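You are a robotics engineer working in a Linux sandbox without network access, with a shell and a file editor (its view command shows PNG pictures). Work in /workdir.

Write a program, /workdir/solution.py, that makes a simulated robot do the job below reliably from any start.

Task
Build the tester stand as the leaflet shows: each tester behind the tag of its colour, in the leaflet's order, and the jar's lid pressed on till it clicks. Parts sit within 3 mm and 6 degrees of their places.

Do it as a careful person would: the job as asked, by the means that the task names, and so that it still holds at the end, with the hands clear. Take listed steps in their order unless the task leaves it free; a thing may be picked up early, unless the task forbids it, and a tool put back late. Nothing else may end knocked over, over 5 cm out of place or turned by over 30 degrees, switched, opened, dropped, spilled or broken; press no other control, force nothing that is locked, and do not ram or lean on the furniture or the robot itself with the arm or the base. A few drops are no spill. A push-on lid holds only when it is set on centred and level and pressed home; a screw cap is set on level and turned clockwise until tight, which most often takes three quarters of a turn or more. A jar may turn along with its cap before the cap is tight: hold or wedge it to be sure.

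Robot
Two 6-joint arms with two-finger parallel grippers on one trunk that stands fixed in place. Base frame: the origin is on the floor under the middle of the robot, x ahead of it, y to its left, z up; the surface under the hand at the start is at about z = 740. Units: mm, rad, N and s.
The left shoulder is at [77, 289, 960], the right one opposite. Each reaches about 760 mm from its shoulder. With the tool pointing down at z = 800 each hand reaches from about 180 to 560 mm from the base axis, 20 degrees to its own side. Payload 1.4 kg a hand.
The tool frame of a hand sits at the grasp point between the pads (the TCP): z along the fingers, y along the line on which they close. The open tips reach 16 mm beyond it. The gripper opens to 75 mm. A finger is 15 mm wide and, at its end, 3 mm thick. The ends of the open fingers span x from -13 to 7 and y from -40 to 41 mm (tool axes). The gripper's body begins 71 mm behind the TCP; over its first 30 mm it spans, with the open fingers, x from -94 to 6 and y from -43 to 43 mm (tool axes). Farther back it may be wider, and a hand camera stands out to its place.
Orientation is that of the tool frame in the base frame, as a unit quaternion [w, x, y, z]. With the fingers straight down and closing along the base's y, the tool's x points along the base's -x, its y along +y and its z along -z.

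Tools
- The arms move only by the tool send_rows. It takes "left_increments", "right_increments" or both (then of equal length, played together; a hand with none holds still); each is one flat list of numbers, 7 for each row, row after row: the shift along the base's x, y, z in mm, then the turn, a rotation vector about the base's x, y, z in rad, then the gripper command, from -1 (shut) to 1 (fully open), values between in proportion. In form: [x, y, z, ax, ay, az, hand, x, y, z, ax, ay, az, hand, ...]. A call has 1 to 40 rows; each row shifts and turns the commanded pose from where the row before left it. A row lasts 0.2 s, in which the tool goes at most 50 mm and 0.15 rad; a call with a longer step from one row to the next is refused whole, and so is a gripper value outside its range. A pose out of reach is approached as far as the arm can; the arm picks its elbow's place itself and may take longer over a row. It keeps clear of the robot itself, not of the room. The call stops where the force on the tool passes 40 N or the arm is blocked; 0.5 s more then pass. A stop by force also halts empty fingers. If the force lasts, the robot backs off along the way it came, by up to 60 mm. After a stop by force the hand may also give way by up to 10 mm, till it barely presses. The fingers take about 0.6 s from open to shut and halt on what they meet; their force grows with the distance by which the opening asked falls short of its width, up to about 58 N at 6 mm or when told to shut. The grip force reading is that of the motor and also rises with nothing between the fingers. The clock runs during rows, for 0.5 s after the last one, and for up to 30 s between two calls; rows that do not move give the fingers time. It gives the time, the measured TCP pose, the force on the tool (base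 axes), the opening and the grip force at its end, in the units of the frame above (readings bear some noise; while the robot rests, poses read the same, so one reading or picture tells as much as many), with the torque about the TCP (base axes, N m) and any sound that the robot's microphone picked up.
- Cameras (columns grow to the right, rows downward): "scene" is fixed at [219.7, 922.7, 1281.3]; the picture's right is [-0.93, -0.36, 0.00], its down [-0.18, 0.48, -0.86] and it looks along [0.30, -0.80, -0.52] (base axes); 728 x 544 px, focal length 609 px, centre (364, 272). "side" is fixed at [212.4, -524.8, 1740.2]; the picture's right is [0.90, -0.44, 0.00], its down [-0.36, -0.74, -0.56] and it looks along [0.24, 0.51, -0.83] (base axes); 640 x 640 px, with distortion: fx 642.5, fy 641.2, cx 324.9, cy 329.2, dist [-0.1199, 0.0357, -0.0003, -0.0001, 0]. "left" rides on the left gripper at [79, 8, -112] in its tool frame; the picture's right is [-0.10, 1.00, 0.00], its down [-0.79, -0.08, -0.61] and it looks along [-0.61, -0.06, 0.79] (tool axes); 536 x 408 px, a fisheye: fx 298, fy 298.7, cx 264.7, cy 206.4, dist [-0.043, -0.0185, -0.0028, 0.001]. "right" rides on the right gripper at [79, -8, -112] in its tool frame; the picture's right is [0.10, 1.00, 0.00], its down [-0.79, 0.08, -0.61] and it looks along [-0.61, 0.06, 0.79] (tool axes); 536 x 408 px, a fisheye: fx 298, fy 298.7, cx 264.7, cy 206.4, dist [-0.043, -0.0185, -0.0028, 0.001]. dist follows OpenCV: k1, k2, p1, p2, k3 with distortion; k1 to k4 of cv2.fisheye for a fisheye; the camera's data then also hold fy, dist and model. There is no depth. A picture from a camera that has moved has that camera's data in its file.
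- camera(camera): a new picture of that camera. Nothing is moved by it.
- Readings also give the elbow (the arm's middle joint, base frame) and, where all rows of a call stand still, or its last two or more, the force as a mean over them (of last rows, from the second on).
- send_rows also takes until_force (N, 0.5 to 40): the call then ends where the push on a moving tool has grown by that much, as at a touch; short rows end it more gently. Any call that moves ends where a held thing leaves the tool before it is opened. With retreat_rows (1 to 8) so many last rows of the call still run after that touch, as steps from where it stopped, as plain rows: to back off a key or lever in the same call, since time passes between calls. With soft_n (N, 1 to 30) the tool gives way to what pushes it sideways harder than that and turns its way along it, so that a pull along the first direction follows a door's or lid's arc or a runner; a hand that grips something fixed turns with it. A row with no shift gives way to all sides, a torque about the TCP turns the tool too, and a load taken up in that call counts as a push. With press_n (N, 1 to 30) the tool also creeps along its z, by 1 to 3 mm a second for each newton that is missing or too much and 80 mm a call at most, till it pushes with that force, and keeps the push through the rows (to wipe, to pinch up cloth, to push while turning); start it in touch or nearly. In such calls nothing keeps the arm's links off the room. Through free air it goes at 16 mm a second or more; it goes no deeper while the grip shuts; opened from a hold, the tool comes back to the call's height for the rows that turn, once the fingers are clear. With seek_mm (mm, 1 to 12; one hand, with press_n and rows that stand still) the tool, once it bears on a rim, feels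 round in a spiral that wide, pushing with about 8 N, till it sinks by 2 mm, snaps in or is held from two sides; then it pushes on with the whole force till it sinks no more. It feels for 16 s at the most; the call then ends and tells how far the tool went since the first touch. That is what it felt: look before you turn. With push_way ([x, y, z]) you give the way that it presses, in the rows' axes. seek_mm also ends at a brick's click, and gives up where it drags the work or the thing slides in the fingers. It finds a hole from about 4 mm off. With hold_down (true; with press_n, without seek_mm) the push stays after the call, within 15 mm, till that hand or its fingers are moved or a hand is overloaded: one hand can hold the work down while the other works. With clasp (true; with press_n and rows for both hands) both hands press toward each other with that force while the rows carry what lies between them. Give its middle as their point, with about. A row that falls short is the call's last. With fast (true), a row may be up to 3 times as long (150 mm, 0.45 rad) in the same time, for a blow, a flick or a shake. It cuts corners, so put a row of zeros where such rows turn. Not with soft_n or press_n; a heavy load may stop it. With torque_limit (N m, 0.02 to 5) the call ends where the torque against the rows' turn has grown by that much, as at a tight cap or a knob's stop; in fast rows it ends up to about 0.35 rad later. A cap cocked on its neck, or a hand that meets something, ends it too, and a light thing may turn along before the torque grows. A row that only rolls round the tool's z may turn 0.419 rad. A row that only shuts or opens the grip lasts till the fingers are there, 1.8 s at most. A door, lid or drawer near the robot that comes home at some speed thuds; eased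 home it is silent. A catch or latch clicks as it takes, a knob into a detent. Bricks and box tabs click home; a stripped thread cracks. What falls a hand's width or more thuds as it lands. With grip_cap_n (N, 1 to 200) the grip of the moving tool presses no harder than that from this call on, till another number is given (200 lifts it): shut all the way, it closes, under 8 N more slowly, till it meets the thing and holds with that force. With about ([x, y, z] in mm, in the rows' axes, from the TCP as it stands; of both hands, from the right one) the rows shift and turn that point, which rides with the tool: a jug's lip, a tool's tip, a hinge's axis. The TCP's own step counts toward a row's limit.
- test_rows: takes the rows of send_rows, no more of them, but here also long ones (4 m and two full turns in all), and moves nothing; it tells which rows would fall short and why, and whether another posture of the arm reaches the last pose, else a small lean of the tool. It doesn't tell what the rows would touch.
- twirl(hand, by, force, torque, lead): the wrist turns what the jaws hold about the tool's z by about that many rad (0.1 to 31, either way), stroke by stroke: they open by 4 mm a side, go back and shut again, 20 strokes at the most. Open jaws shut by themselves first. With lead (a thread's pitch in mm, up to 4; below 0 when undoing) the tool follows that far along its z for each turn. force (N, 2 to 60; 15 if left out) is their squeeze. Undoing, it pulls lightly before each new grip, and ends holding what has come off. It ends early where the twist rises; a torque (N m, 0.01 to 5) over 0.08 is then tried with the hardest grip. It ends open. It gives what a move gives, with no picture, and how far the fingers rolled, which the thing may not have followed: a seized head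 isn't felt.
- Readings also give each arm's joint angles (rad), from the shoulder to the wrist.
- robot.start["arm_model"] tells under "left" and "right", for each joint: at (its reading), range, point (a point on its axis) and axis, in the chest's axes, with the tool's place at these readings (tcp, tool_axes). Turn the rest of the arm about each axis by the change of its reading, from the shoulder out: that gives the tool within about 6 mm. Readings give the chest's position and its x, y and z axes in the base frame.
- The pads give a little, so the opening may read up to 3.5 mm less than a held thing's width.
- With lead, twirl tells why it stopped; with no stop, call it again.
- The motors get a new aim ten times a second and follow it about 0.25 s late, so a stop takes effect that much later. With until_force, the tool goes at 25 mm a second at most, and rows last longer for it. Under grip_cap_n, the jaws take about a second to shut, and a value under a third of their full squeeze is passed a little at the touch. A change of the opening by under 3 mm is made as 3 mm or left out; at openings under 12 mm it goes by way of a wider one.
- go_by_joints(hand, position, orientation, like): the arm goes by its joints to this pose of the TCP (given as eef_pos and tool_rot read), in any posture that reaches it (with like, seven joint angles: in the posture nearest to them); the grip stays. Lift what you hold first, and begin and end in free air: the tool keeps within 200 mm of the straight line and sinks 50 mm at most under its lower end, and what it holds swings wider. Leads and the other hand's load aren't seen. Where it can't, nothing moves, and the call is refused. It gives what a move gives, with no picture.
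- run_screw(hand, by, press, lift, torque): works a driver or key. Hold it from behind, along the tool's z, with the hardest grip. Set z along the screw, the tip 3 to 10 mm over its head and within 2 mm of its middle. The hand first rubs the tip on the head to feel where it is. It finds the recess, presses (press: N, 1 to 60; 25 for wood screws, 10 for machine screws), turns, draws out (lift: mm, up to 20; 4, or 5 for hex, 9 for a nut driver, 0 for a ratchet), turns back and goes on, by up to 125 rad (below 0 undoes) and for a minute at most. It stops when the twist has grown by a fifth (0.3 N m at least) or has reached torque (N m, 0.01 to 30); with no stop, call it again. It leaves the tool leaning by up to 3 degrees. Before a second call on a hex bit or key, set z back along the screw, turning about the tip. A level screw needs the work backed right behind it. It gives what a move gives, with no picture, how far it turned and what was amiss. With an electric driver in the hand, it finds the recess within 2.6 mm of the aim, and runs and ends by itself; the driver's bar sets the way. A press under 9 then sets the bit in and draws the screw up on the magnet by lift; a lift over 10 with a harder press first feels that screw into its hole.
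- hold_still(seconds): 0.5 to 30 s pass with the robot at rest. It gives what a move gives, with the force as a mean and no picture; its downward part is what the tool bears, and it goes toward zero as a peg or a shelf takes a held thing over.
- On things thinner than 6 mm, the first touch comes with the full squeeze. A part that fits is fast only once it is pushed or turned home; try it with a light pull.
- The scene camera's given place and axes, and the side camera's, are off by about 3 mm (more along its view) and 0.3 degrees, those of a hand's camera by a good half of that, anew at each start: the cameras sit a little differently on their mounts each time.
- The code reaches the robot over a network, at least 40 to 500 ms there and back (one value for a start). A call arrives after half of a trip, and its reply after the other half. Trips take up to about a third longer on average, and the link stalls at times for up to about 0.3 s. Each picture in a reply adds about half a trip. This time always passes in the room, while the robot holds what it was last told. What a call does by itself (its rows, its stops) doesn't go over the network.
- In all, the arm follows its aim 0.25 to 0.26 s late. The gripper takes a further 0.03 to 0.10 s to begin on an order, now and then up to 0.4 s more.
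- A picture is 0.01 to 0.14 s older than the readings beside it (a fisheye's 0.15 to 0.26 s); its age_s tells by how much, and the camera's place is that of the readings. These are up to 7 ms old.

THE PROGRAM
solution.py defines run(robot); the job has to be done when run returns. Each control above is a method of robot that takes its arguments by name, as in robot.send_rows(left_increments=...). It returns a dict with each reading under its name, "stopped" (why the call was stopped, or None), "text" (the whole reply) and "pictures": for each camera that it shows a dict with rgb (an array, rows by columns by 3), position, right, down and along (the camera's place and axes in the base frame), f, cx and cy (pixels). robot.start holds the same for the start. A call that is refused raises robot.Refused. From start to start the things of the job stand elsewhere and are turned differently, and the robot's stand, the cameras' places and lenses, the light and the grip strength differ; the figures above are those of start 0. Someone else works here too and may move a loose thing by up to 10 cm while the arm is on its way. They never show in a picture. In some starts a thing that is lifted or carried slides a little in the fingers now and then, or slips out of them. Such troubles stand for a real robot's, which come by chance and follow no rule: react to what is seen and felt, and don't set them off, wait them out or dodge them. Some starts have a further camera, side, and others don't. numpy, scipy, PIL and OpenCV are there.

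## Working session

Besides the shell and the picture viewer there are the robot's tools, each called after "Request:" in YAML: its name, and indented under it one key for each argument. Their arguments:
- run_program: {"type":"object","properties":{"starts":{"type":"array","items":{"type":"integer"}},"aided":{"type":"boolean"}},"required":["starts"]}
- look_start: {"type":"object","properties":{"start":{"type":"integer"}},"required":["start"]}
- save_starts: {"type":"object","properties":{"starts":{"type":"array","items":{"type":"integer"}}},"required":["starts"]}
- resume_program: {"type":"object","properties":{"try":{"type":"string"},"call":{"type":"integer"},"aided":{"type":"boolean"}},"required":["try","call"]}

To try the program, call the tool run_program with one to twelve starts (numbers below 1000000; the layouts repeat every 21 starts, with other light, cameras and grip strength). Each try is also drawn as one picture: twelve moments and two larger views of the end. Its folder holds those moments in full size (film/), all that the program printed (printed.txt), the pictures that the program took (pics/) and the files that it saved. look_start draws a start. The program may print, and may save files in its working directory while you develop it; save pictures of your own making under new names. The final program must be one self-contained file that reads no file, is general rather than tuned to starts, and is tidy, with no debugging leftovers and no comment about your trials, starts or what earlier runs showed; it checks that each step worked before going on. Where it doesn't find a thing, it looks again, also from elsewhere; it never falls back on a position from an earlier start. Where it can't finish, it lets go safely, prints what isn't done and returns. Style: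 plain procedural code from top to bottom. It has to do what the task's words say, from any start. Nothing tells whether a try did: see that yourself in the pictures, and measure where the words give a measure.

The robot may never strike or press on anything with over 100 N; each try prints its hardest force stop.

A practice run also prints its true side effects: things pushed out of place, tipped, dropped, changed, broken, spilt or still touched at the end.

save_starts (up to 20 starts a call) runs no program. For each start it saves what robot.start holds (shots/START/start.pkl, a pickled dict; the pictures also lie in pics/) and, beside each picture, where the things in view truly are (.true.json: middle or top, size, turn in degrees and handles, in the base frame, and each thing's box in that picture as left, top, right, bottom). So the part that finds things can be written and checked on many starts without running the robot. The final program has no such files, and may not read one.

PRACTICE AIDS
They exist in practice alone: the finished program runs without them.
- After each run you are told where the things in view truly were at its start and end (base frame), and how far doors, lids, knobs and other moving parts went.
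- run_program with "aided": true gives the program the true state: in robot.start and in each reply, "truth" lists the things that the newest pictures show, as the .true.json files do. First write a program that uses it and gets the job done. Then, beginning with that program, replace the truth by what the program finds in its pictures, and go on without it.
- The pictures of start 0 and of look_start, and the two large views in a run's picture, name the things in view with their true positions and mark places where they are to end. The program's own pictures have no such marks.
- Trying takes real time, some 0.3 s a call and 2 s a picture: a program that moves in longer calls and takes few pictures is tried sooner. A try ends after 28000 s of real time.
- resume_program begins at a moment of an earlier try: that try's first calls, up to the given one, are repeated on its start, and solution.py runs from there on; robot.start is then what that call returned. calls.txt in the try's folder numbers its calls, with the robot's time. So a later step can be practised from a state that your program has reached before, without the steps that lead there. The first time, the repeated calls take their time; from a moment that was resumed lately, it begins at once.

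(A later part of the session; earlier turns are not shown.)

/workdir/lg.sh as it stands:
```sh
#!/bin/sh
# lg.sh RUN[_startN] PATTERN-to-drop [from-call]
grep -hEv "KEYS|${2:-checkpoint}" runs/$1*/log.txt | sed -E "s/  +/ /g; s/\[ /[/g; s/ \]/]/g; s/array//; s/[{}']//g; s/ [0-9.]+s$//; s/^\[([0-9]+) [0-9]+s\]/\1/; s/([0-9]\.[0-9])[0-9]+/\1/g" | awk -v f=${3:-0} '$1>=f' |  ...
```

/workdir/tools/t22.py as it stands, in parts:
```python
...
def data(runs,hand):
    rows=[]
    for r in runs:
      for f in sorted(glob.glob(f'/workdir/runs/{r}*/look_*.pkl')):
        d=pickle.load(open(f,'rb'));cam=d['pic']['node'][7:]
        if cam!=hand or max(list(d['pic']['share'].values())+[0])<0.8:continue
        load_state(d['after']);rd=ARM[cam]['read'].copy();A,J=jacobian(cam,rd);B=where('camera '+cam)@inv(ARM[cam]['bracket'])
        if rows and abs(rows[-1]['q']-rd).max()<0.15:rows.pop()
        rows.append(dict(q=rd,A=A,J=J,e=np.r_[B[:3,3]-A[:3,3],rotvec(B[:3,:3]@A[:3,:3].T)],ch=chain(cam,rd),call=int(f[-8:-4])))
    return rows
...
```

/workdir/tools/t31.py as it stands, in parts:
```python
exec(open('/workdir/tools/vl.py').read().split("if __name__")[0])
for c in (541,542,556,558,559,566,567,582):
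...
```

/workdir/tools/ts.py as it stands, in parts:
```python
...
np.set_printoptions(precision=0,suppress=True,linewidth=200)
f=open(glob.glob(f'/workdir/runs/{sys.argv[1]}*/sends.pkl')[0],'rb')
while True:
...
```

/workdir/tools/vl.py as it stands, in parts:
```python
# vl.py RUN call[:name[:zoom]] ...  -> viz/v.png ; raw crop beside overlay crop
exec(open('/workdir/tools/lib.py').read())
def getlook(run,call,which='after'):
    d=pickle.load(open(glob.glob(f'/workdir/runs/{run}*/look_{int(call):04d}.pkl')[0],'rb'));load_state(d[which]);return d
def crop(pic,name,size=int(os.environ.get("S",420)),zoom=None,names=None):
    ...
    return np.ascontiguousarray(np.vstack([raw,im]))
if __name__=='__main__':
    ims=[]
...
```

Request:
run_program:
  starts: [0,1,2,3,4,5,6,7,8,9,11,12]
  aided: true

```text
start 0: the program ran to its end; ended at 329 s after 184 calls; force stops 0; side effects: none; picture: runs/022_start0/film.png
truly, at the start (base frame, mm): pink stone plinth middle [520.0, 94.0, 750.0], turned 31.0 degrees; stepped side middle [619.0, 451.0, 825.0], turned 4.0 degrees; stepped side middle [662.0, 454.0, 825.0], turned 4.0 degrees; wooden step middle [320.0, 409.0, 748.0], turned -101.0 degrees; wooden step middle [516.0, 389.0, 754.0], turned -86.0 degrees; name board middle [578.0, 393.0, 778.0], turned -86.0 degrees; red scent tag middle [475.0, -191.0, 763.0], turned -95.0 degrees; red tester middle [583.0, -270.0, 784.0], turned -95.0 degrees; orange scent tag middle [463.0, -331.0, 763.0], turned -95.0 degrees; orange tester middle [649.0, -206.0, 784.0], turned -95.0 degrees; yellow scent tag middle [435.0, -188.0, 763.0], turned -95.0 degrees; yellow tester middle [643.0, -275.0, 784.0], turned -95.0 degrees; green scent tag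 middle [469.0, -261.0, 763.0], turned -95.0 degrees; green tester middle [577.0, -340.0, 784.0], turned -95.0 degrees; blue scent tag middle [424.0, -327.0, 763.0], turned -95.0 degrees; blue tester middle [637.0, -345.0, 784.0], turned -95.0 degrees
truly, at the end (base frame, mm): pink stone plinth middle [419.0, 76.0, 750.0], turned -39.0 degrees; stepped side middle [511.0, 39.0, 825.0], turned -39.0 degrees; stepped side middle [362.0, 158.0, 825.0], turned -39.0 degrees; wooden step middle [414.0, 71.0, 798.0], turned -39.0 degrees; wooden step middle [445.0, 110.0, 832.0], turned -39.0 degrees; name board middle [578.0, 393.0, 778.0], turned -86.0 degrees; red scent tag middle [475.0, -191.0, 763.0], turned -95.0 degrees; red tester middle [583.0, -270.0, 784.0], turned -95.0 degrees; orange scent tag middle [463.0, -331.0, 763.0], turned -95.0 degrees; orange tester middle [649.0, -206.0, 784.0], turned -95.0 degrees; yellow scent tag middle [435.0, -188.0, 763.0], turned -95.0 degrees; yellow tester middle [643.0, -275.0, 784.0], turned -95.0 degrees; green scent tag middle [469.0, -261.0, 763.0], turned -95.0 degrees; green tester middle [577.0, -340.0, 784.0], turned -95.0 degrees; blue scent tag middle [424.0, -327.0, 763.0], turned -95.0 degrees; blue tester middle [637.0, -345.0, 784.0], turned -95.0 degrees
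gave up a pose is out of reach

start 1: the program ran to its end; ended at 1073 s after 592 calls; force stops 0; side effects: none; picture: runs/022_start1/film.png
truly, at the start (base frame, mm): pink stone plinth middle [500.0, 124.0, 750.0], turned -5.0 degrees; stepped side middle [622.0, 446.0, 825.0], turned 2.0 degrees; stepped side middle [665.0, 447.0, 825.0], turned 2.0 degrees; wooden step middle [440.0, 386.0, 754.0], turned -88.0 degrees; wooden step middle [516.0, 388.0, 754.0], turned -88.0 degrees; name board middle [578.0, 390.0, 778.0], turned -88.0 degrees; red scent tag middle [473.0, -114.0, 763.0], turned -90.0 degrees; red tester middle [586.0, -185.0, 784.0], turned -90.0 degrees; orange scent tag middle [472.0, -254.0, 763.0], turned -90.0 degrees; orange tester middle [647.0, -115.0, 784.0], turned -90.0 degrees; yellow scent tag middle [433.0, -114.0, 763.0], turned -90.0 degrees; yellow tester middle [646.0, -185.0, 784.0], turned -90.0 degrees; green scent tag middle [472.0, -184.0, 763.0], turned -90.0 degrees; green tester middle [586.0, -255.0, 784.0], turned -90.0 degrees; blue scent tag middle [432.0, -254.0, 763.0], turned -90.0 degrees; blue tester middle [646.0, -255.0, 784.0], turned -90.0 degrees
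truly, at the end (base frame, mm): pink stone plinth middle [395.0, 116.0, 750.0], turned -35.0 degrees; stepped side middle [488.0, 84.0, 825.0], turned -35.0 degrees; stepped side middle [332.0, 193.0, 825.0], turned -34.0 degrees; wooden step middle [419.0, 151.0, 832.0], turned -35.0 degrees; wooden step middle [391.0, 110.0, 798.0], turned -35.0 degrees; name board middle [439.0, 180.0, 905.0], turned -35.0 degrees; red scent tag middle [362.0, 171.0, 846.0], turned -35.0 degrees; red tester middle [375.0, 190.0, 864.0], turned -45.0 degrees; orange scent tag middle [409.0, 138.0, 846.0], turned -35.0 degrees; orange tester middle [423.0, 158.0, 864.0], turned -56.0 degrees; yellow scent tag middle [457.0, 105.0, 846.0], turned -35.0 degrees; yellow tester middle [471.0, 124.0, 864.0], turned -55.0 degrees; green scent tag middle [334.0, 131.0, 812.0], turned -35.0 degrees; green tester middle [347.0, 149.0, 830.0], turned -40.0 degrees; blue scent tag middle [381.0, 97.0, 812.0], turned -35.0 degrees; blue tester middle [395.0, 116.0, 830.0], turned -45.0 degrees
all done 592

start 2: the program ran to its end; ended at 636 s after 264 calls; force stops 0; side effects: none; picture: runs/022_start2/film.png
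truly, at the start (base frame, mm): pink stone plinth middle [520.0, 186.0, 750.0], turned 179.0 degrees; stepped side middle [601.0, 568.0, 825.0], turned 7.0 degrees; stepped side middle [643.0, 573.0, 825.0], turned 7.0 degrees; wooden step middle [426.0, 491.0, 754.0], turned -83.0 degrees; wooden step middle [501.0, 500.0, 754.0], turned -83.0 degrees; name board middle [563.0, 508.0, 778.0], turned -83.0 degrees; red scent tag middle [480.0, -58.0, 763.0], turned -92.0 degrees; red tester middle [592.0, -131.0, 784.0], turned -92.0 degrees; orange scent tag middle [476.0, -198.0, 763.0], turned -92.0 degrees; orange tester middle [654.0, -63.0, 784.0], turned -92.0 degrees; yellow scent tag middle [440.0, -56.0, 763.0], turned -92.0 degrees; yellow tester middle [652.0, -133.0, 784.0], turned -92.0 degrees; green scent tag middle [478.0, -128.0, 763.0], turned -92.0 degrees; green tester middle [590.0, -201.0, 784.0], turned -92.0 degrees; blue scent tag middle [436.0, -196.0, 763.0], turned -92.0 degrees; blue tester middle [650.0, -202.0, 784.0], turned -92.0 degrees
truly, at the end (base frame, mm): pink stone plinth middle [385.0, 169.0, 750.0], turned -54.0 degrees; stepped side middle [467.0, 104.0, 825.0], turned -54.0 degrees; stepped side middle [349.0, 268.0, 825.0], turned -54.0 degrees; wooden step middle [426.0, 491.0, 754.0], turned -83.0 degrees; wooden step middle [338.0, 163.0, 782.0], turned -46.0 degrees; name board middle [563.0, 508.0, 778.0], turned -83.0 degrees; red scent tag middle [480.0, -58.0, 763.0], turned -92.0 degrees; red tester middle [592.0, -131.0, 784.0], turned -92.0 degrees; orange scent tag middle [476.0, -198.0, 763.0], turned -92.0 degrees; orange tester middle [654.0, -63.0, 784.0], turned -92.0 degrees; yellow scent tag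 middle [440.0, -56.0, 763.0], turned -92.0 degrees; yellow tester middle [652.0, -133.0, 784.0], turned -92.0 degrees; green scent tag middle [478.0, -128.0, 763.0], turned -92.0 degrees; green tester middle [590.0, -201.0, 784.0], turned -92.0 degrees; blue scent tag middle [436.0, -196.0, 763.0], turned -92.0 degrees; blue tester middle [650.0, -202.0, 784.0], turned -92.0 degrees
gave up the step 1 cannot be found

start 3: the program ran to its end; ended at 262 s after 131 calls; force stops 0; side effects: ts cheek is still touched; picture: runs/022_start3/film.png
truly, at the start (base frame, mm): pink stone plinth middle [522.0, 127.0, 750.0], turned 37.0 degrees; stepped side middle [578.0, 501.0, 825.0], turned -3.0 degrees; stepped side middle [621.0, 498.0, 825.0], turned -3.0 degrees; wooden step middle [392.0, 457.0, 754.0], turned -93.0 degrees; wooden step middle [468.0, 452.0, 754.0], turned -93.0 degrees; name board middle [530.0, 449.0, 778.0], turned -93.0 degrees; red scent tag middle [471.0, -109.0, 763.0], turned -89.0 degrees; red tester middle [587.0, -177.0, 784.0], turned -89.0 degrees; orange scent tag middle [474.0, -249.0, 763.0], turned -89.0 degrees; orange tester middle [645.0, -106.0, 784.0], turned -89.0 degrees; yellow scent tag middle [431.0, -110.0, 763.0], turned -89.0 degrees; yellow tester middle [647.0, -176.0, 784.0], turned -89.0 degrees; green scent tag middle [473.0, -179.0, 763.0], turned -89.0 degrees; green tester middle [588.0, -247.0, 784.0], turned -89.0 degrees; blue scent tag middle [434.0, -250.0, 763.0], turned -89.0 degrees; blue tester middle [648.0, -246.0, 784.0], turned -89.0 degrees
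truly, at the end (base frame, mm): pink stone plinth middle [405.0, 139.0, 750.0], turned -46.0 degrees; stepped side middle [492.0, 90.0, 825.0], turned -46.0 degrees; stepped side middle [621.0, 499.0, 850.0], turned -3.0 degrees; wooden step middle [392.0, 457.0, 754.0], turned -93.0 degrees; wooden step middle [468.0, 452.0, 754.0], turned -93.0 degrees; name board middle [530.0, 449.0, 778.0], turned -93.0 degrees; red scent tag middle [471.0, -109.0, 763.0], turned -89.0 degrees; red tester middle [587.0, -177.0, 784.0], turned -89.0 degrees; orange scent tag middle [474.0, -249.0, 763.0], turned -89.0 degrees; orange tester middle [645.0, -106.0, 784.0], turned -89.0 degrees; yellow scent tag middle [431.0, -110.0, 763.0], turned -89.0 degrees; yellow tester middle [647.0, -176.0, 784.0], turned -89.0 degrees; green scent tag middle [473.0, -179.0, 763.0], turned -89.0 degrees; green tester middle [588.0, -247.0, 784.0], turned -89.0 degrees; blue scent tag middle [434.0, -250.0, 763.0], turned -89.0 degrees; blue tester middle [648.0, -246.0, 784.0], turned -89.0 degrees
gave up the arm was stopped on its way

start 4: the program ran to its end; ended at 744 s after 287 calls; force stops 0; side effects: none; picture: runs/022_start4/film.png
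truly, at the start (base frame, mm): pink stone plinth middle [544.0, 119.0, 750.0], turned 62.0 degrees; stepped side middle [614.0, 479.0, 825.0], turned 2.0 degrees; stepped side middle [657.0, 480.0, 825.0], turned 2.0 degrees; wooden step middle [292.0, 381.0, 748.0], turned 85.0 degrees; wooden step middle [509.0, 421.0, 754.0], turned -88.0 degrees; name board middle [571.0, 423.0, 778.0], turned -88.0 degrees; red scent tag middle [485.0, -169.0, 763.0], turned -88.0 degrees; red tester middle [601.0, -236.0, 784.0], turned -88.0 degrees; orange scent tag middle [490.0, -309.0, 763.0], turned -88.0 degrees; orange tester middle [659.0, -164.0, 784.0], turned -88.0 degrees; yellow scent tag middle [445.0, -171.0, 763.0], turned -88.0 degrees; yellow tester middle [661.0, -234.0, 784.0], turned -88.0 degrees; green scent tag middle [487.0, -239.0, 763.0], turned -88.0 degrees; green tester middle [604.0, -306.0, 784.0], turned -88.0 degrees; blue scent tag middle [450.0, -311.0, 763.0], turned -88.0 degrees; blue tester middle [664.0, -304.0, 784.0], turned -88.0 degrees
truly, at the end (base frame, mm): pink stone plinth middle [409.0, 93.0, 750.0], turned -37.0 degrees; stepped side middle [502.0, 57.0, 825.0], turned -37.0 degrees; stepped side middle [346.0, 177.0, 825.0], turned -37.0 degrees; wooden step middle [413.0, 75.0, 793.0], turned -37.0 degrees; wooden step middle [509.0, 421.0, 754.0], turned -88.0 degrees; name board middle [571.0, 423.0, 778.0], turned -88.0 degrees; red scent tag middle [485.0, -169.0, 763.0], turned -88.0 degrees; red tester middle [601.0, -236.0, 784.0], turned -88.0 degrees; orange scent tag middle [490.0, -309.0, 763.0], turned -88.0 degrees; orange tester middle [659.0, -164.0, 784.0], turned -88.0 degrees; yellow scent tag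 middle [445.0, -171.0, 763.0], turned -88.0 degrees; yellow tester middle [661.0, -234.0, 784.0], turned -88.0 degrees; green scent tag middle [487.0, -239.0, 763.0], turned -88.0 degrees; green tester middle [604.0, -306.0, 784.0], turned -88.0 degrees; blue scent tag middle [450.0, -311.0, 763.0], turned -88.0 degrees; blue tester middle [664.0, -304.0, 784.0], turned -88.0 degrees
gave up the step 1 cannot be found

start 5: the program ran to its end; ended at 680 s after 234 calls; force stops 0; side effects: none; picture: runs/022_start5/film.png
truly, at the start (base frame, mm): pink stone plinth middle [499.0, 75.0, 750.0], turned -137.0 degrees; stepped side middle [596.0, 457.0, 825.0], turned 5.0 degrees; stepped side middle [638.0, 460.0, 825.0], turned 5.0 degrees; wooden step middle [418.0, 387.0, 754.0], turned -85.0 degrees; wooden step middle [493.0, 393.0, 754.0], turned -85.0 degrees; name board middle [555.0, 398.0, 778.0], turned -85.0 degrees; red scent tag middle [465.0, -155.0, 763.0], turned -90.0 degrees; red tester middle [579.0, -225.0, 784.0], turned -90.0 degrees; orange scent tag middle [465.0, -295.0, 763.0], turned -90.0 degrees; orange tester middle [639.0, -155.0, 784.0], turned -90.0 degrees; yellow scent tag middle [425.0, -155.0, 763.0], turned -90.0 degrees; yellow tester middle [639.0, -225.0, 784.0], turned -90.0 degrees; green scent tag middle [465.0, -225.0, 763.0], turned -90.0 degrees; green tester middle [579.0, -295.0, 784.0], turned -90.0 degrees; blue scent tag middle [425.0, -295.0, 763.0], turned -90.0 degrees; blue tester middle [639.0, -295.0, 784.0], turned -90.0 degrees
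truly, at the end (base frame, mm): pink stone plinth middle [386.0, 80.0, 750.0], turned -52.0 degrees; stepped side middle [471.0, 17.0, 825.0], turned -52.0 degrees; stepped side middle [354.0, 168.0, 825.0], turned -52.0 degrees; wooden step middle [430.0, 106.0, 825.0], turned -53.0 degrees; wooden step middle [383.0, 73.0, 798.0], turned -52.0 degrees; name board middle [555.0, 398.0, 778.0], turned -85.0 degrees; red scent tag middle [465.0, -155.0, 763.0], turned -90.0 degrees; red tester middle [579.0, -225.0, 784.0], turned -90.0 degrees; orange scent tag middle [465.0, -295.0, 763.0], turned -90.0 degrees; orange tester middle [639.0, -155.0, 784.0], turned -90.0 degrees; yellow scent tag middle [425.0, -155.0, 763.0], turned -90.0 degrees; yellow tester middle [639.0, -225.0, 784.0], turned -90.0 degrees; green scent tag middle [465.0, -225.0, 763.0], turned -90.0 degrees; green tester middle [579.0, -295.0, 784.0], turned -90.0 degrees; blue scent tag middle [425.0, -295.0, 763.0], turned -90.0 degrees; blue tester middle [639.0, -295.0, 784.0], turned -90.0 degrees
gave up the step 2 cannot be found

start 6: the program ran to its end; ended at 564 s after 250 calls; force stops 0; side effects: none; picture: runs/022_start6/film.png
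truly, at the start (base frame, mm): pink stone plinth middle [506.0, 126.0, 750.0], turned 36.0 degrees; stepped side middle [616.0, 504.0, 825.0], turned 2.0 degrees; stepped side middle [659.0, 506.0, 825.0], turned 2.0 degrees; wooden step middle [315.0, 421.0, 748.0], turned -99.0 degrees; wooden step middle [511.0, 444.0, 754.0], turned -88.0 degrees; name board middle [573.0, 447.0, 778.0], turned -88.0 degrees; red scent tag middle [503.0, -164.0, 763.0], turned -91.0 degrees; red tester middle [616.0, -235.0, 784.0], turned -91.0 degrees; orange scent tag middle [501.0, -304.0, 763.0], turned -91.0 degrees; orange tester middle [677.0, -166.0, 784.0], turned -91.0 degrees; yellow scent tag middle [463.0, -163.0, 763.0], turned -91.0 degrees; yellow tester middle [676.0, -236.0, 784.0], turned -91.0 degrees; green scent tag middle [502.0, -234.0, 763.0], turned -91.0 degrees; green tester middle [615.0, -305.0, 784.0], turned -91.0 degrees; blue scent tag middle [461.0, -303.0, 763.0], turned -91.0 degrees; blue tester middle [675.0, -306.0, 784.0], turned -91.0 degrees
truly, at the end (base frame, mm): pink stone plinth middle [399.0, 96.0, 750.0], turned -42.0 degrees; stepped side middle [492.0, 50.0, 826.0], turned -42.0 degrees; stepped side middle [344.0, 185.0, 825.0], turned -42.0 degrees; wooden step middle [378.0, 101.0, 793.0], turned -42.0 degrees; wooden step middle [511.0, 444.0, 754.0], turned -88.0 degrees; name board middle [573.0, 447.0, 778.0], turned -88.0 degrees; red scent tag middle [503.0, -164.0, 763.0], turned -91.0 degrees; red tester middle [616.0, -235.0, 784.0], turned -91.0 degrees; orange scent tag middle [501.0, -304.0, 763.0], turned -91.0 degrees; orange tester middle [677.0, -166.0, 784.0], turned -91.0 degrees; yellow scent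 tag middle [463.0, -163.0, 763.0], turned -91.0 degrees; yellow tester middle [676.0, -236.0, 784.0], turned -91.0 degrees; green scent tag middle [502.0, -234.0, 763.0], turned -91.0 degrees; green tester middle [615.0, -305.0, 784.0], turned -91.0 degrees; blue scent tag middle [461.0, -303.0, 763.0], turned -91.0 degrees; blue tester middle [675.0, -306.0, 784.0], turned -91.0 degrees
gave up the step 1 cannot be found

start 7: the program ran to its end; ended at 580 s after 301 calls; force stops 1, the hardest at 40 N; side effects: none; picture: runs/022_start7/film.png
truly, at the start (base frame, mm): pink stone plinth middle [472.0, 35.0, 750.0], turned 121.0 degrees; stepped side middle [582.0, 401.0, 825.0], turned 4.0 degrees; stepped side middle [625.0, 404.0, 825.0], turned 4.0 degrees; wooden step middle [404.0, 332.0, 754.0], turned -86.0 degrees; wooden step middle [479.0, 338.0, 754.0], turned -86.0 degrees; name board middle [541.0, 342.0, 778.0], turned -86.0 degrees; red scent tag middle [485.0, -230.0, 763.0], turned -93.0 degrees; red tester middle [594.0, -306.0, 784.0], turned -93.0 degrees; orange scent tag middle [476.0, -370.0, 763.0], turned -93.0 degrees; orange tester middle [658.0, -240.0, 784.0], turned -93.0 degrees; yellow scent tag middle [445.0, -227.0, 763.0], turned -93.0 degrees; yellow tester middle [654.0, -310.0, 784.0], turned -93.0 degrees; green scent tag middle [480.0, -300.0, 763.0], turned -93.0 degrees; green tester middle [590.0, -376.0, 784.0], turned -93.0 degrees; blue scent tag middle [436.0, -367.0, 763.0], turned -93.0 degrees; blue tester middle [650.0, -380.0, 784.0], turned -93.0 degrees
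truly, at the end (base frame, mm): pink stone plinth middle [412.0, 9.0, 750.0], turned -43.0 degrees; stepped side middle [572.0, 461.0, 844.0], turned 4.0 degrees; stepped side middle [625.0, 404.0, 825.0], turned 4.0 degrees; wooden step middle [404.0, 332.0, 754.0], turned -86.0 degrees; wooden step middle [479.0, 338.0, 754.0], turned -86.0 degrees; name board middle [541.0, 342.0, 778.0], turned -86.0 degrees; red scent tag middle [485.0, -230.0, 763.0], turned -93.0 degrees; red tester middle [594.0, -306.0, 784.0], turned -93.0 degrees; orange scent tag middle [476.0, -370.0, 763.0], turned -93.0 degrees; orange tester middle [658.0, -240.0, 784.0], turned -93.0 degrees; yellow scent tag middle [445.0, -227.0, 763.0], turned -93.0 degrees; yellow tester middle [654.0, -310.0, 784.0], turned -93.0 degrees; green scent tag middle [480.0, -300.0, 763.0], turned -93.0 degrees; green tester middle [590.0, -376.0, 784.0], turned -93.0 degrees; blue scent tag middle [436.0, -367.0, 763.0], turned -93.0 degrees; blue tester middle [650.0, -380.0, 784.0], turned -93.0 degrees
gave up the side 1 is not where it was

start 8: the program ran to its end; ended at 1446 s after 639 calls; force stops 0; side effects: none; picture: runs/022_start8/film.png
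truly, at the start (base frame, mm): pink stone plinth middle [536.0, 120.0, 750.0], turned 100.0 degrees; stepped side middle [617.0, 469.0, 825.0], turned -4.0 degrees; stepped side middle [660.0, 466.0, 825.0], turned -4.0 degrees; wooden step middle [430.0, 427.0, 754.0], turned -94.0 degrees; wooden step middle [506.0, 422.0, 754.0], turned -94.0 degrees; name board middle [568.0, 417.0, 778.0], turned -94.0 degrees; red scent tag middle [476.0, -118.0, 763.0], turned -91.0 degrees; red tester middle [589.0, -190.0, 784.0], turned -91.0 degrees; orange scent tag middle [474.0, -257.0, 763.0], turned -91.0 degrees; orange tester middle [650.0, -121.0, 784.0], turned -91.0 degrees; yellow scent tag middle [436.0, -117.0, 763.0], turned -91.0 degrees; yellow tester middle [649.0, -191.0, 784.0], turned -91.0 degrees; green scent tag middle [475.0, -188.0, 763.0], turned -91.0 degrees; green tester middle [588.0, -259.0, 784.0], turned -91.0 degrees; blue scent tag middle [434.0, -257.0, 763.0], turned -91.0 degrees; blue tester middle [648.0, -261.0, 784.0], turned -91.0 degrees
truly, at the end (base frame, mm): pink stone plinth middle [393.0, 121.0, 750.0], turned -37.0 degrees; stepped side middle [485.0, 86.0, 825.0], turned -37.0 degrees; stepped side middle [333.0, 200.0, 825.0], turned -37.0 degrees; wooden step middle [418.0, 155.0, 832.0], turned -37.0 degrees; wooden step middle [387.0, 115.0, 798.0], turned -37.0 degrees; name board middle [440.0, 183.0, 905.0], turned -37.0 degrees; red scent tag middle [362.0, 177.0, 846.0], turned -37.0 degrees; red tester middle [376.0, 196.0, 864.0], turned -46.0 degrees; orange scent tag middle [408.0, 142.0, 846.0], turned -37.0 degrees; orange tester middle [422.0, 161.0, 864.0], turned -54.0 degrees; yellow scent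 tag middle [454.0, 107.0, 846.0], turned -37.0 degrees; yellow tester middle [468.0, 126.0, 864.0], turned -56.0 degrees; green scent tag middle [332.0, 137.0, 812.0], turned -37.0 degrees; green tester middle [345.0, 155.0, 830.0], turned -39.0 degrees; blue scent tag middle [378.0, 102.0, 812.0], turned -37.0 degrees; blue tester middle [392.0, 121.0, 830.0], turned -48.0 degrees
all done 639

start 9: the program ran to its end; ended at 1093 s after 579 calls; force stops 0; side effects: none; picture: runs/022_start9/film.png
truly, at the start (base frame, mm): pink stone plinth middle [527.0, 28.0, 750.0], turned -41.0 degrees; stepped side middle [583.0, 449.0, 825.0], turned 9.0 degrees; stepped side middle [625.0, 456.0, 825.0], turned 9.0 degrees; wooden step middle [410.0, 367.0, 754.0], turned -81.0 degrees; wooden step middle [485.0, 378.0, 754.0], turned -81.0 degrees; name board middle [547.0, 388.0, 778.0], turned -81.0 degrees; red scent tag middle [465.0, -205.0, 763.0], turned -90.0 degrees; red tester middle [579.0, -275.0, 784.0], turned -90.0 degrees; orange scent tag middle [465.0, -345.0, 763.0], turned -90.0 degrees; orange tester middle [639.0, -205.0, 784.0], turned -90.0 degrees; yellow scent tag middle [425.0, -205.0, 763.0], turned -90.0 degrees; yellow tester middle [639.0, -275.0, 784.0], turned -90.0 degrees; green scent tag middle [465.0, -275.0, 763.0], turned -90.0 degrees; green tester middle [579.0, -345.0, 784.0], turned -90.0 degrees; blue scent tag middle [425.0, -345.0, 763.0], turned -90.0 degrees; blue tester middle [639.0, -345.0, 784.0], turned -90.0 degrees
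truly, at the end (base frame, mm): pink stone plinth middle [413.0, 38.0, 750.0], turned -38.0 degrees; stepped side middle [504.0, 1.0, 825.0], turned -38.0 degrees; stepped side middle [356.0, 119.0, 825.0], turned -38.0 degrees; wooden step middle [408.0, 32.0, 798.0], turned -38.0 degrees; wooden step middle [439.0, 72.0, 832.0], turned -38.0 degrees; name board middle [461.0, 100.0, 905.0], turned -38.0 degrees; red scent tag middle [384.0, 95.0, 846.0], turned -38.0 degrees; red tester middle [398.0, 113.0, 864.0], turned -42.0 degrees; orange scent tag middle [430.0, 59.0, 846.0], turned -38.0 degrees; orange tester middle [444.0, 78.0, 864.0], turned -54.0 degrees; yellow scent tag middle [475.0, 24.0, 846.0], turned -38.0 degrees; yellow tester middle [490.0, 42.0, 864.0], turned -53.0 degrees; green scent tag middle [352.0, 56.0, 812.0], turned -38.0 degrees; green tester middle [367.0, 74.0, 830.0], turned -33.0 degrees; blue scent tag middle [398.0, 20.0, 812.0], turned -38.0 degrees; blue tester middle [412.0, 38.0, 830.0], turned -41.0 degrees
all done 579

start 11: the program ran to its end; ended at 846 s after 489 calls; force stops 0; side effects: none; picture: runs/022_start11/film.png
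truly, at the start (base frame, mm): pink stone plinth middle [542.0, 142.0, 750.0], turned -96.0 degrees; stepped side middle [620.0, 476.0, 825.0], turned -3.0 degrees; stepped side middle [663.0, 474.0, 825.0], turned -3.0 degrees; wooden step middle [307.0, 339.0, 748.0], turned -69.0 degrees; wooden step middle [475.0, 415.0, 754.0], turned -83.0 degrees; name board middle [572.0, 423.0, 778.0], turned -93.0 degrees; red scent tag middle [469.0, -129.0, 763.0], turned -91.0 degrees; red tester middle [582.0, -202.0, 784.0], turned -91.0 degrees; orange scent tag middle [466.0, -269.0, 763.0], turned -91.0 degrees; orange tester middle [643.0, -133.0, 784.0], turned -91.0 degrees; yellow scent tag middle [429.0, -129.0, 763.0], turned -91.0 degrees; yellow tester middle [642.0, -203.0, 784.0], turned -91.0 degrees; green scent tag middle [468.0, -199.0, 763.0], turned -91.0 degrees; green tester middle [580.0, -272.0, 784.0], turned -91.0 degrees; blue scent tag middle [426.0, -269.0, 763.0], turned -91.0 degrees; blue tester middle [640.0, -273.0, 784.0], turned -91.0 degrees
truly, at the end (base frame, mm): pink stone plinth middle [401.0, 109.0, 750.0], turned -50.0 degrees; stepped side middle [483.0, 55.0, 825.0], turned -50.0 degrees; stepped side middle [360.0, 200.0, 825.0], turned -50.0 degrees; wooden step middle [433.0, 137.0, 832.0], turned -50.0 degrees; wooden step middle [395.0, 104.0, 798.0], turned -50.0 degrees; name board middle [459.0, 160.0, 905.0], turned -50.0 degrees; red scent tag middle [383.0, 171.0, 846.0], turned -50.0 degrees; red tester middle [402.0, 186.0, 864.0], turned -60.0 degrees; orange scent tag middle [421.0, 127.0, 846.0], turned -50.0 degrees; orange tester middle [439.0, 142.0, 864.0], turned -59.0 degrees; yellow scent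 tag middle [459.0, 83.0, 846.0], turned -50.0 degrees; yellow tester middle [476.0, 98.0, 864.0], turned -58.0 degrees; green scent tag middle [345.0, 137.0, 812.0], turned -50.0 degrees; green tester middle [363.0, 154.0, 830.0], turned -40.0 degrees; blue scent tag middle [382.0, 94.0, 812.0], turned -50.0 degrees; blue tester middle [611.0, -271.0, 769.0], turned -92.0 degrees
gave up the tester blue cannot be found

start 12: the program ran to its end; ended at 960 s after 547 calls; force stops 0; side effects: none; picture: runs/022_start12/film.png
truly, at the start (base frame, mm): pink stone plinth middle [479.0, 122.0, 750.0], turned -58.0 degrees; stepped side middle [578.0, 504.0, 825.0], turned -4.0 degrees; stepped side middle [620.0, 501.0, 825.0], turned -4.0 degrees; wooden step middle [391.0, 462.0, 754.0], turned -94.0 degrees; wooden step middle [467.0, 456.0, 754.0], turned -94.0 degrees; name board middle [529.0, 452.0, 778.0], turned -94.0 degrees; red scent tag middle [484.0, -121.0, 763.0], turned -91.0 degrees; red tester middle [596.0, -194.0, 784.0], turned -91.0 degrees; orange scent tag middle [481.0, -261.0, 763.0], turned -91.0 degrees; orange tester middle [658.0, -125.0, 784.0], turned -91.0 degrees; yellow scent tag middle [444.0, -121.0, 763.0], turned -91.0 degrees; yellow tester middle [656.0, -195.0, 784.0], turned -91.0 degrees; green scent tag middle [482.0, -191.0, 763.0], turned -91.0 degrees; green tester middle [595.0, -264.0, 784.0], turned -91.0 degrees; blue scent tag middle [441.0, -261.0, 763.0], turned -91.0 degrees; blue tester middle [655.0, -265.0, 784.0], turned -91.0 degrees
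truly, at the end (base frame, mm): pink stone plinth middle [394.0, 139.0, 750.0], turned -43.0 degrees; stepped side middle [482.0, 95.0, 825.0], turned -43.0 degrees; stepped side middle [343.0, 224.0, 825.0], turned -43.0 degrees; wooden step middle [423.0, 170.0, 832.0], turned -43.0 degrees; wooden step middle [389.0, 133.0, 798.0], turned -43.0 degrees; name board middle [446.0, 197.0, 905.0], turned -43.0 degrees; red scent tag middle [369.0, 198.0, 846.0], turned -43.0 degrees; red tester middle [385.0, 215.0, 864.0], turned -57.0 degrees; orange scent tag middle [412.0, 158.0, 846.0], turned -43.0 degrees; orange tester middle [428.0, 175.0, 864.0], turned -56.0 degrees; yellow scent tag middle [455.0, 119.0, 846.0], turned -43.0 degrees; yellow tester middle [471.0, 136.0, 864.0], turned -55.0 degrees; green scent tag middle [335.0, 161.0, 812.0], turned -43.0 degrees; green tester middle [351.0, 177.0, 830.0], turned -38.0 degrees; blue scent tag middle [378.0, 121.0, 812.0], turned -43.0 degrees; blue tester middle [394.0, 139.0, 830.0], turned -45.0 degrees
all done 547
```

```bash
cd /workdir; sed -i 's#runs/$1\*/log.txt#runs/$1/log.txt#' lg.sh; sed -i "s#/workdir/runs/{run}\*/#/workdir/runs/{run}/#; s#{sys.argv\[1\]}\*/#{sys.argv[1]}/#; s#runs/{r}\*/#runs/{r}/#" tools/*.py; for s in 0 1 2 3 4 5 6 7 8 9 11 12; do echo "== $s $(tail -1 runs/022_start$s/log.txt | cut -c1-12)"; ./lg.sh 022_start$s "xxx" | grep -E "TROUBLE|KEY|!!|SOUND|CRASH" | cut -c1-110 | awk '{k=$0; sub(/^[0-9]+ /,"",k); if(k!=p)print; p=k}' | head -9; done
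```

```text
== 0 [184 486s] G
184 TROUBLE a pose is out of reach
== 1 [592 1225s] 
27 TROUBLE the fingers missed the plinth
584 KEY heard snap
== 2 [264 1130s] 
38 TROUBLE the fingers missed the plinth
196 TROUBLE the step 1 does not go in
216 TROUBLE the step 1 does not sit in its place
228 TROUBLE the step 1 cannot be found
== 3 [131 413s] G
44 TROUBLE the fingers missed the plinth
54 !! None ["right hand out of reach, approached as far as the arm can: row 12 (row 12: the arm would meet the
57 !! None ["right hand out of reach, approached as far as the arm can: row 1 (row 1: the arm would meet the r
126 !! None ["right hand out of reach, approached as far as the arm can: row 2 (row 2: the arm would meet the 
126 TROUBLE the arm was stopped on its way
127 !! None ["right hand out of reach, approached as far as the arm can: row 1 (row 1: the arm would meet the 
127 TROUBLE the arm was stopped on its way
128 !! None ["right hand out of reach, approached as far as the arm can: row 1 (row 1: the arm would meet the 
128 TROUBLE the arm was stopped on its way
== 4 [287 1225s] 
62 TROUBLE the fingers missed the plinth
226 TROUBLE the step 1 does not sit in its place
239 TROUBLE the step 1 cannot be found
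== 5 [234 1219s] 
167 !! stopped in row 20 (left hand): the arm was blocked; the commanded pose is now the measured one []
178 TROUBLE the step 2 does not sit in its place
190 TROUBLE the step 2 cannot be found
== 6 [250 974s] G
162 TROUBLE the step 1 does not go in
214 TROUBLE the step 1 does not sit in its place
226 TROUBLE the step 1 cannot be found
== 7 [301 806s] G
65 !! None ["left hand out of reach, approached as far as the arm can: row 14 (row 14: the arm would meet the 
68 !! None ["left hand out of reach, approached as far as the arm can: row 1 (row 1: the arm would meet the ro
82 TROUBLE the fingers missed the plinth
183 !! stopped in row 3 (left hand): the force on the tool passed its limit at 40 N (the readings are from aft
216 TROUBLE the fingers missed the plinth
283 TROUBLE the fingers missed the side 1
285 TROUBLE the side 1 is not where it was
== 8 [639 1351s] 
74 !! None ["left hand out of reach, approached as far as the arm can: row 18 (row 18: the arm would meet the 
79 !! None ["left hand out of reach, approached as far as the arm can: row 2 (row 2: the arm would meet the ro
79 TROUBLE the arm was stopped on its way
631 KEY heard snap
== 9 [579 1185s] 
571 KEY heard snap
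== 11 [489 1059s] 
437 TROUBLE the fingers missed the tester blue
440 TROUBLE the tester blue is not where it was
453 TROUBLE the tester blue cannot be found
== 12 [547 1088s] 
171 !! None ["left hand out of reach, approached as far as the arm can: row 12 (row 12: the arm would meet the
539 KEY heard snap
```

```bash
cd /workdir && for s in 2 4 5 6; do echo "== $s"; ./lg.sh 022_start$s "watch|guess|checkpoint|look|STROKE|friction|cannot" | awk '/PICK side 1/{p=1} p' | cut -c1-120| head -34; done
```

```text
== 2
108 PICK side 1 [9.6 9.7 9.6] [0. 50. 108.] 50.0
116 shut [-1.4 0.8 -0.6 0.0 -0.3 0.0] 19.2
124 aimed [-0.4 0.5 -0.4 0.0 0.1 0.1]
125 pressed [-0.2 1.9 -1.0 0.1 0.3 0.2] -0.9
127 relaxed [0.3 0.7 0.0 0.0 0.1 0.0]
131 DONE side 1 [-0.0 -0.1 -0.0 -0.0 -0.0 -0.1] lean -0.0 (([-0.6, -0.1, -0. , -0.]), 0)
131 PICK side 2 [8.4 9.7 9.4] [0. 50. 108.] 60.0
138 shut [-2.3 1.1 -1.9 -0.0 0.0 -0.0] 19.2
146 aimed [0.3 0.7 -0.2 0.1 -0.1 -0.]
147 pressed [-1.2 1.4 -0.0 0.3 0.3 0.0] 0.3
149 relaxed [0.2 0.5 0.6 0.1 0.1 -0.0]
153 DONE side 2 [0.1 0.1 0.0 -0. 0.0 0.0] lean 0.1 (([-0.4, 0.5, -0. , -0.]), 0)
153 PICK step 1 [7.4 5.4 9.6] [0. 0. 19.] 15.0
162 shut [-0.6 0.1 -0.3 -0.1 0.1 0.0] 47.2
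172 aimed [10.1 6.1 9.2 1.2 -2.4 0.0]
173 pressed [12.5 6.4 26.7 2.6 -2.4 -0.2] 32.4
174 wiggled [17.6 7.0 28.6 2.2 -3.4 0.0] 36.1
182 aimed [12.1 6.3 8.3 1.4 -2.8 0.1]
183 pressed [11.7 5.2 23.4 2.3 -2.5 0.1] 29.2
184 wiggled [16.6 6.5 25.1 2.0 -3.1 0.1] 31.8
192 aimed [8.8 5.6 8.0 1.6 -2.0 0.0]
193 pressed [14.6 5.1 23.0 2.0 -3.3 0.1] 30.2
194 wiggled [16.4 5.1 22.8 1.3 -2.9 0.0] 29.0
196 TROUBLE the step 1 does not go in
204 aimed [-13.6 -6.1 -16.2 -1.6 3.1 0.0]
205 pressed [-20.8 -9.9 -7.0 -1.5 5.0 0.0] 3.1
206 wiggled [-16.5 -8.4 -7.0 -2.0 4.3 -0.3] 2.1
208 relaxed [-17.2 -7.3 -7.2 -1.3 3.0 0.0]
212 DONE step 1 [-0.0 0. 0. 0. -0. -0.] lean 4.5 (([-22.7, -34.5, -30. , 8.]), 43)
216 DONE step 1 [-0.0 0. 0. 0. -0. -0.] lean 4.5 (([-22.7, -34.5, -30. , 8.]), 43)
216 TROUBLE the step 1 does not sit in its place
== 4
132 PICK side 1 [10.7 9.7 9.8] [0. 50. 108.] 40.0
142 shut [-0.0 1.6 -0.1 -0.2 -0.1 -0.0] 19.1
152 aimed [0.6 0.8 1.2 0.1 -0.1 0.0]
153 pressed [0.1 0.7 -1.1 -0.0 0.1 -0.1] -1.1
155 relaxed [0.7 1.7 0.1 -0.0 -0.4 0.2]
159 DONE side 1 [0.1 0.2 -0.0 0. -0.3 0.0] lean -0.1 (([-0.4, -0.5, 0. , 0.]), 0)
159 PICK side 2 [9.7 9.8 9.7] [0. 50. 108.] 50.0
168 shut [-3.1 1.6 -2.2 0.0 -0.4 0.1] 19.1
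177 aimed [1.2 1.1 2.2 0.4 -0.4 0.1]
178 pressed [0.3 1.3 0.1 -0.1 -0.1 0.0] 0.3
180 relaxed [0.8 0.5 2.8 0.1 -0.4 0.1]
184 DONE side 2 [-0.1 0.2 -0. -0.0 -0.1 0.0] lean -0.2 (([0.5, 0.9, 0. , -0.]), 0)
184 PICK step 1 [10.7 8.7 9.9] [0. 0. 19.] 15.0
194 shut [2.2 -0.1 -0.4 -0.3 0.0 0.1] 47.5
204 aimed [9.3 2.1 9.5 0.5 -2.2 0.1]
205 pressed [12.7 4.1 30.6 1.3 -3.2 0.2] 37.4
206 wiggled [23.8 5.0 29.9 1.3 -5.2 0.1] 40.4
214 aimed [14.8 4.3 2.6 0.9 -3.2 0.1]
215 pressed [13.2 -2.9 -1.9 -0.7 -2.6 -0.0] 3.4
216 wiggled [13.0 -2.7 -3.7 -0.2 -2.1 -0.0] 0.5
218 relaxed [15.1 -3.3 -2.1 -0.4 -3.0 0.]
222 DONE step 1 [0.0 0. 0. -0. 0. -0.] lean -4.5 (([14.0, -4.9, -30. , -0.]), 14)
226 DONE step 1 [0.0 0. 0. -0. -0. -0.] lean -4.6 (([14.0, -4.9, -30. , 0.]), 14)
226 TROUBLE the step 1 does not sit in its place
== 5
70 PICK side 1 [11.6 9.6 9.7] [0. 50. 108.] 30.0
82 shut [-0.9 2.1 -0.3 -0.2 -0.4 -0.1] 19.0
90 aimed [-0.0 0.3 0.3 -0.0 -0.1 -0.0]
91 pressed [-0.7 0.6 -1.8 0.1 0.3 -0.0] -1.6
93 relaxed [0.5 -0.2 -0.3 -0.0 0.0 -0.0]
98 DONE side 1 [0.0 0.2 -0.0 0.0 0.1 -0.0] lean 0.1 (([0.5, 0.1, 0. , -0.]), 0)
98 PICK side 2 [10.6 9.7 9.6] [0. 50. 108.] 40.0
107 shut [-2.8 1.7 -2.5 0. -0.5 0.2] 19.0
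113 aimed [0.0 -0.1 -0. 0.1 -0. -0.1]
114 pressed [0.1 -0.4 -0.2 -0.2 0.0 -0.1] -0.0
116 relaxed [0.7 -0.6 0.7 -0.0 -0.1 0.1]
120 DONE side 2 [-1. 0.3 -0. -0.0 1.5 0.0] lean 2.6 (([0.1, 1.6, -0. , 0.]), 0)
120 PICK step 1 [7.5 5.5 9.8] [0. 0. 19.] 15.0
130 shut [0.2 0.7 -0.9 0.1 0.0 0.1] 47.3
139 aimed [0.1 0.2 -0.2 -0.0 -0.0 0.1]
140 pressed [-0.7 -0.1 -0.6 -0.2 -0.0 -0.1] -0.5
142 relaxed [-0.9 -0.2 -0.0 -0.1 -0.2 -0.1]
146 DONE step 1 [-1.1 -0.0 -0.0 0.0 -0.0 -0.2] lean 1.8 (([0.8, -0.0, -0. , -1.]), 0)
146 PICK step 2 [2.0 0.1 9.7] [0. 0. 19.] 15.0
157 shut [-0.4 -0.3 -4.5 -0.0 0.2 -0.2] 47.3
166 aimed [22.9 7.4 48.2 2.8 -7.7 -0.2]
167 !! stopped in row 20 (left hand): the arm was blocked; the commanded pose is now the measured one []
167 pressed [41.6 7.6 77.8 3.7 -12.4 -0.7] 102.7
168 wiggled [4.9 9.9 -10.6 0.6 -0.0 0.3] -10.4
170 relaxed [5.1 11.9 -10.4 1.2 -1.5 0.7]
174 DONE step 2 [-0.0 -0. 0. -0. -0. 0.] lean 6.2 (([6.8, 11.2, -64. , -0.]), 33)
178 DONE step 2 [-0.1 0. 0. 0. 0. -0.] lean 6.4 (([6.2, 10.4, -64. , -0.]), 33)
178 TROUBLE the step 2 does not sit in its place
== 6
68 PICK side 1 [10.6 9.6 9.8] [0. 50. 108.] 40.0
78 shut [0.9 1.1 -0.4 -0.0 0.2 -0.0] 19.2
89 aimed [1.2 -0.1 0.3 -0.0 -0.2 -0.1]
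90 pressed [-0.1 0.3 -1.4 -0.0 0.1 -0.2] -1.3
92 relaxed [0.7 1.1 -0.1 -0.1 -0.1 0.0]
96 DONE side 1 [0.1 0.3 -0.0 -0.0 0.1 0.0] lean 0.1 (([1.3, -0.4, 0. , -0.]), 0)
96 PICK side 2 [9.5 9.6 9.7] [0. 50. 108.] 50.0
105 shut [0.7 0.4 -2.4 -0.0 0.1 0.1] 19.2
111 aimed [-0.7 -0.0 0. -0.0 0.5 0.0]
112 pressed [-0.1 -0.3 -0.1 -0.1 0.0 -0.0] 0.0
114 relaxed [0.3 -0.5 1.3 -0.1 -0.0 -0.1]
118 DONE side 2 [-0.1 0.2 0.0 0.0 -0.1 0.0] lean 0.1 (([0.2, 1.0, 0. , -0.]), 0)
118 PICK step 1 [2.3 6.1 3.6] [0. 0. 19.] 10.0
128 shut [-0.6 -0.3 0.3 0.3 -0.0 0.1] 47.3
138 aimed [2.2 -0.2 8.9 0.2 -0.8 -0.2]
139 pressed [-8.1 1.5 30.0 0.9 1.2 -0.1] 32.8
140 wiggled [-19.0 -6.5 -3.5 -1.3 4.3 0.1] 5.2
148 aimed [10.6 1.1 1.3 0.2 -2.2 0.2]
149 pressed [1.1 0.4 6.4 0.1 0.0 -0.1] 6.6
150 wiggled [8.1 -2.5 2.3 -0.4 -1.8 0.0] 5.9
158 aimed [3.8 -0.4 -1. -0.1 -0.4 -0.0]
159 pressed [-2.3 0.6 6.9 0.1 0.5 0.0] 8.1
160 wiggled [4.2 -1.9 3.0 -0.5 -0.8 0.1] 4.8
162 TROUBLE the step 1 does not go in
170 aimed [4.5 1.7 8.1 0.3 -1.4 0.0]
171 pressed [-0.1 1.7 28.9 1.0 -0.2 -0.0] 29.9
172 wiggled [5.2 1.8 29.0 1.4 -1.0 -0.1] 31.7
180 aimed [2.3 1.2 8.1 0.7 -0.8 -0.1]
181 pressed [-2.1 1.6 29.1 1.5 -0.0 -0.] 29.9
182 wiggled [5.4 1.9 28.8 1.6 -1.0 -0.1] 31.4
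190 aimed [0.4 1.9 7.7 0.8 -0.4 -0.2]
191 pressed [-5.7 1.3 24.5 1.1 0.9 -0.1] 26.8
192 wiggled [-7.9 -4.4 10.8 -1.3 2.1 -0.3] 15.5
194 TROUBLE the step 1 does not go in
```

```bash
cd /workdir && ./lg.sh 022_start2 "guess|checkpoint" 153 | head -12; ./lg.sh 022_start5 "guess|checkpoint" 146 | head -12; python - <<'EOF'
exec(open('/workdir/tools/vl.py').read().split("if __name__")[0])
ims=[]
for run,cs,n in (('022_start2',(166,169),'step 1'),('022_start5',(160,163),'step 2')):
    for c in cs:
        f=sorted(glob.glob(f'runs/{run}/look_*.pkl'));f=[x for x in f if int(x[-8:-4])>=c][0];d=getlook(run,f[-8:-4]);im=crop(dict(d['pic']),n,380);cv2.putText(im,f[-8:-4],(4,16),0,.55,(255,255,255));ims.append(im)
cv2.imwrite('viz/v.png',np.hstack(ims))
EOF
```

```text
153 look left plinth: 0.9, right tray: 0.9, side 2: 0.9
153 DONE side 2 [0.1 0.1 0.0 -0. 0.0 0.0] lean 0.1 (([-0.4, 0.5, -0. , -0.]), 0)
153 PICK step 1 [7.4 5.4 9.6] [0. 0. 19.] 15.0
155 look left left tray: 0.9, plinth: 0.9, step 1: 0.7
158 look left left tray: 0.8, step 1: 0.7
162 shut [-0.6 0.1 -0.3 -0.1 0.1 0.0] 47.2
163 watch right 0.2 [278.4 30.8 979.1 -63.7 122.1 26.4]
166 look left plinth: 0.9, right tray: 0.9, step 1: 0.9
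168 look left plinth: 0.9, right tray: 0.9, step 1: 0.9
169 look right plinth: 0.8, right tray: 0.9, left tray: 0.9, step 1: 0.9
172 aimed [10.1 6.1 9.2 1.2 -2.4 0.0]
173 pressed [12.5 6.4 26.7 2.6 -2.4 -0.2] 32.4
146 look left plinth: 0.9, right tray: 0.9, step 1: 0.8
146 DONE step 1 [-1.1 -0.0 -0.0 0.0 -0.0 -0.2] lean 1.8 (([0.8, -0.0, -0. , -1.]), 0)
146 PICK step 2 [2.0 0.1 9.7] [0. 0. 19.] 15.0
148 look left left tray: 0.8, plinth: 0.9, step 2: 0.6
150 look left left tray: 0.8, plinth: 0.9, step 2: 0.6
157 shut [-0.4 -0.3 -4.5 -0.0 0.2 -0.2] 47.3
158 watch right 0.4 None
160 look left plinth: 0.9, right tray: 0.7, left tray: 0.5, step 2: 0.9
162 look left plinth: 0.8, right tray: 0.7, step 2: 0.9
163 look right plinth: 0.6, right tray: 0.9, left tray: 0.9, step 2: 0.9
166 aimed [22.9 7.4 48.2 2.8 -7.7 -0.2]
167 !! stopped in row 20 (left hand): the arm was blocked; the commanded pose is now the measured one []
```

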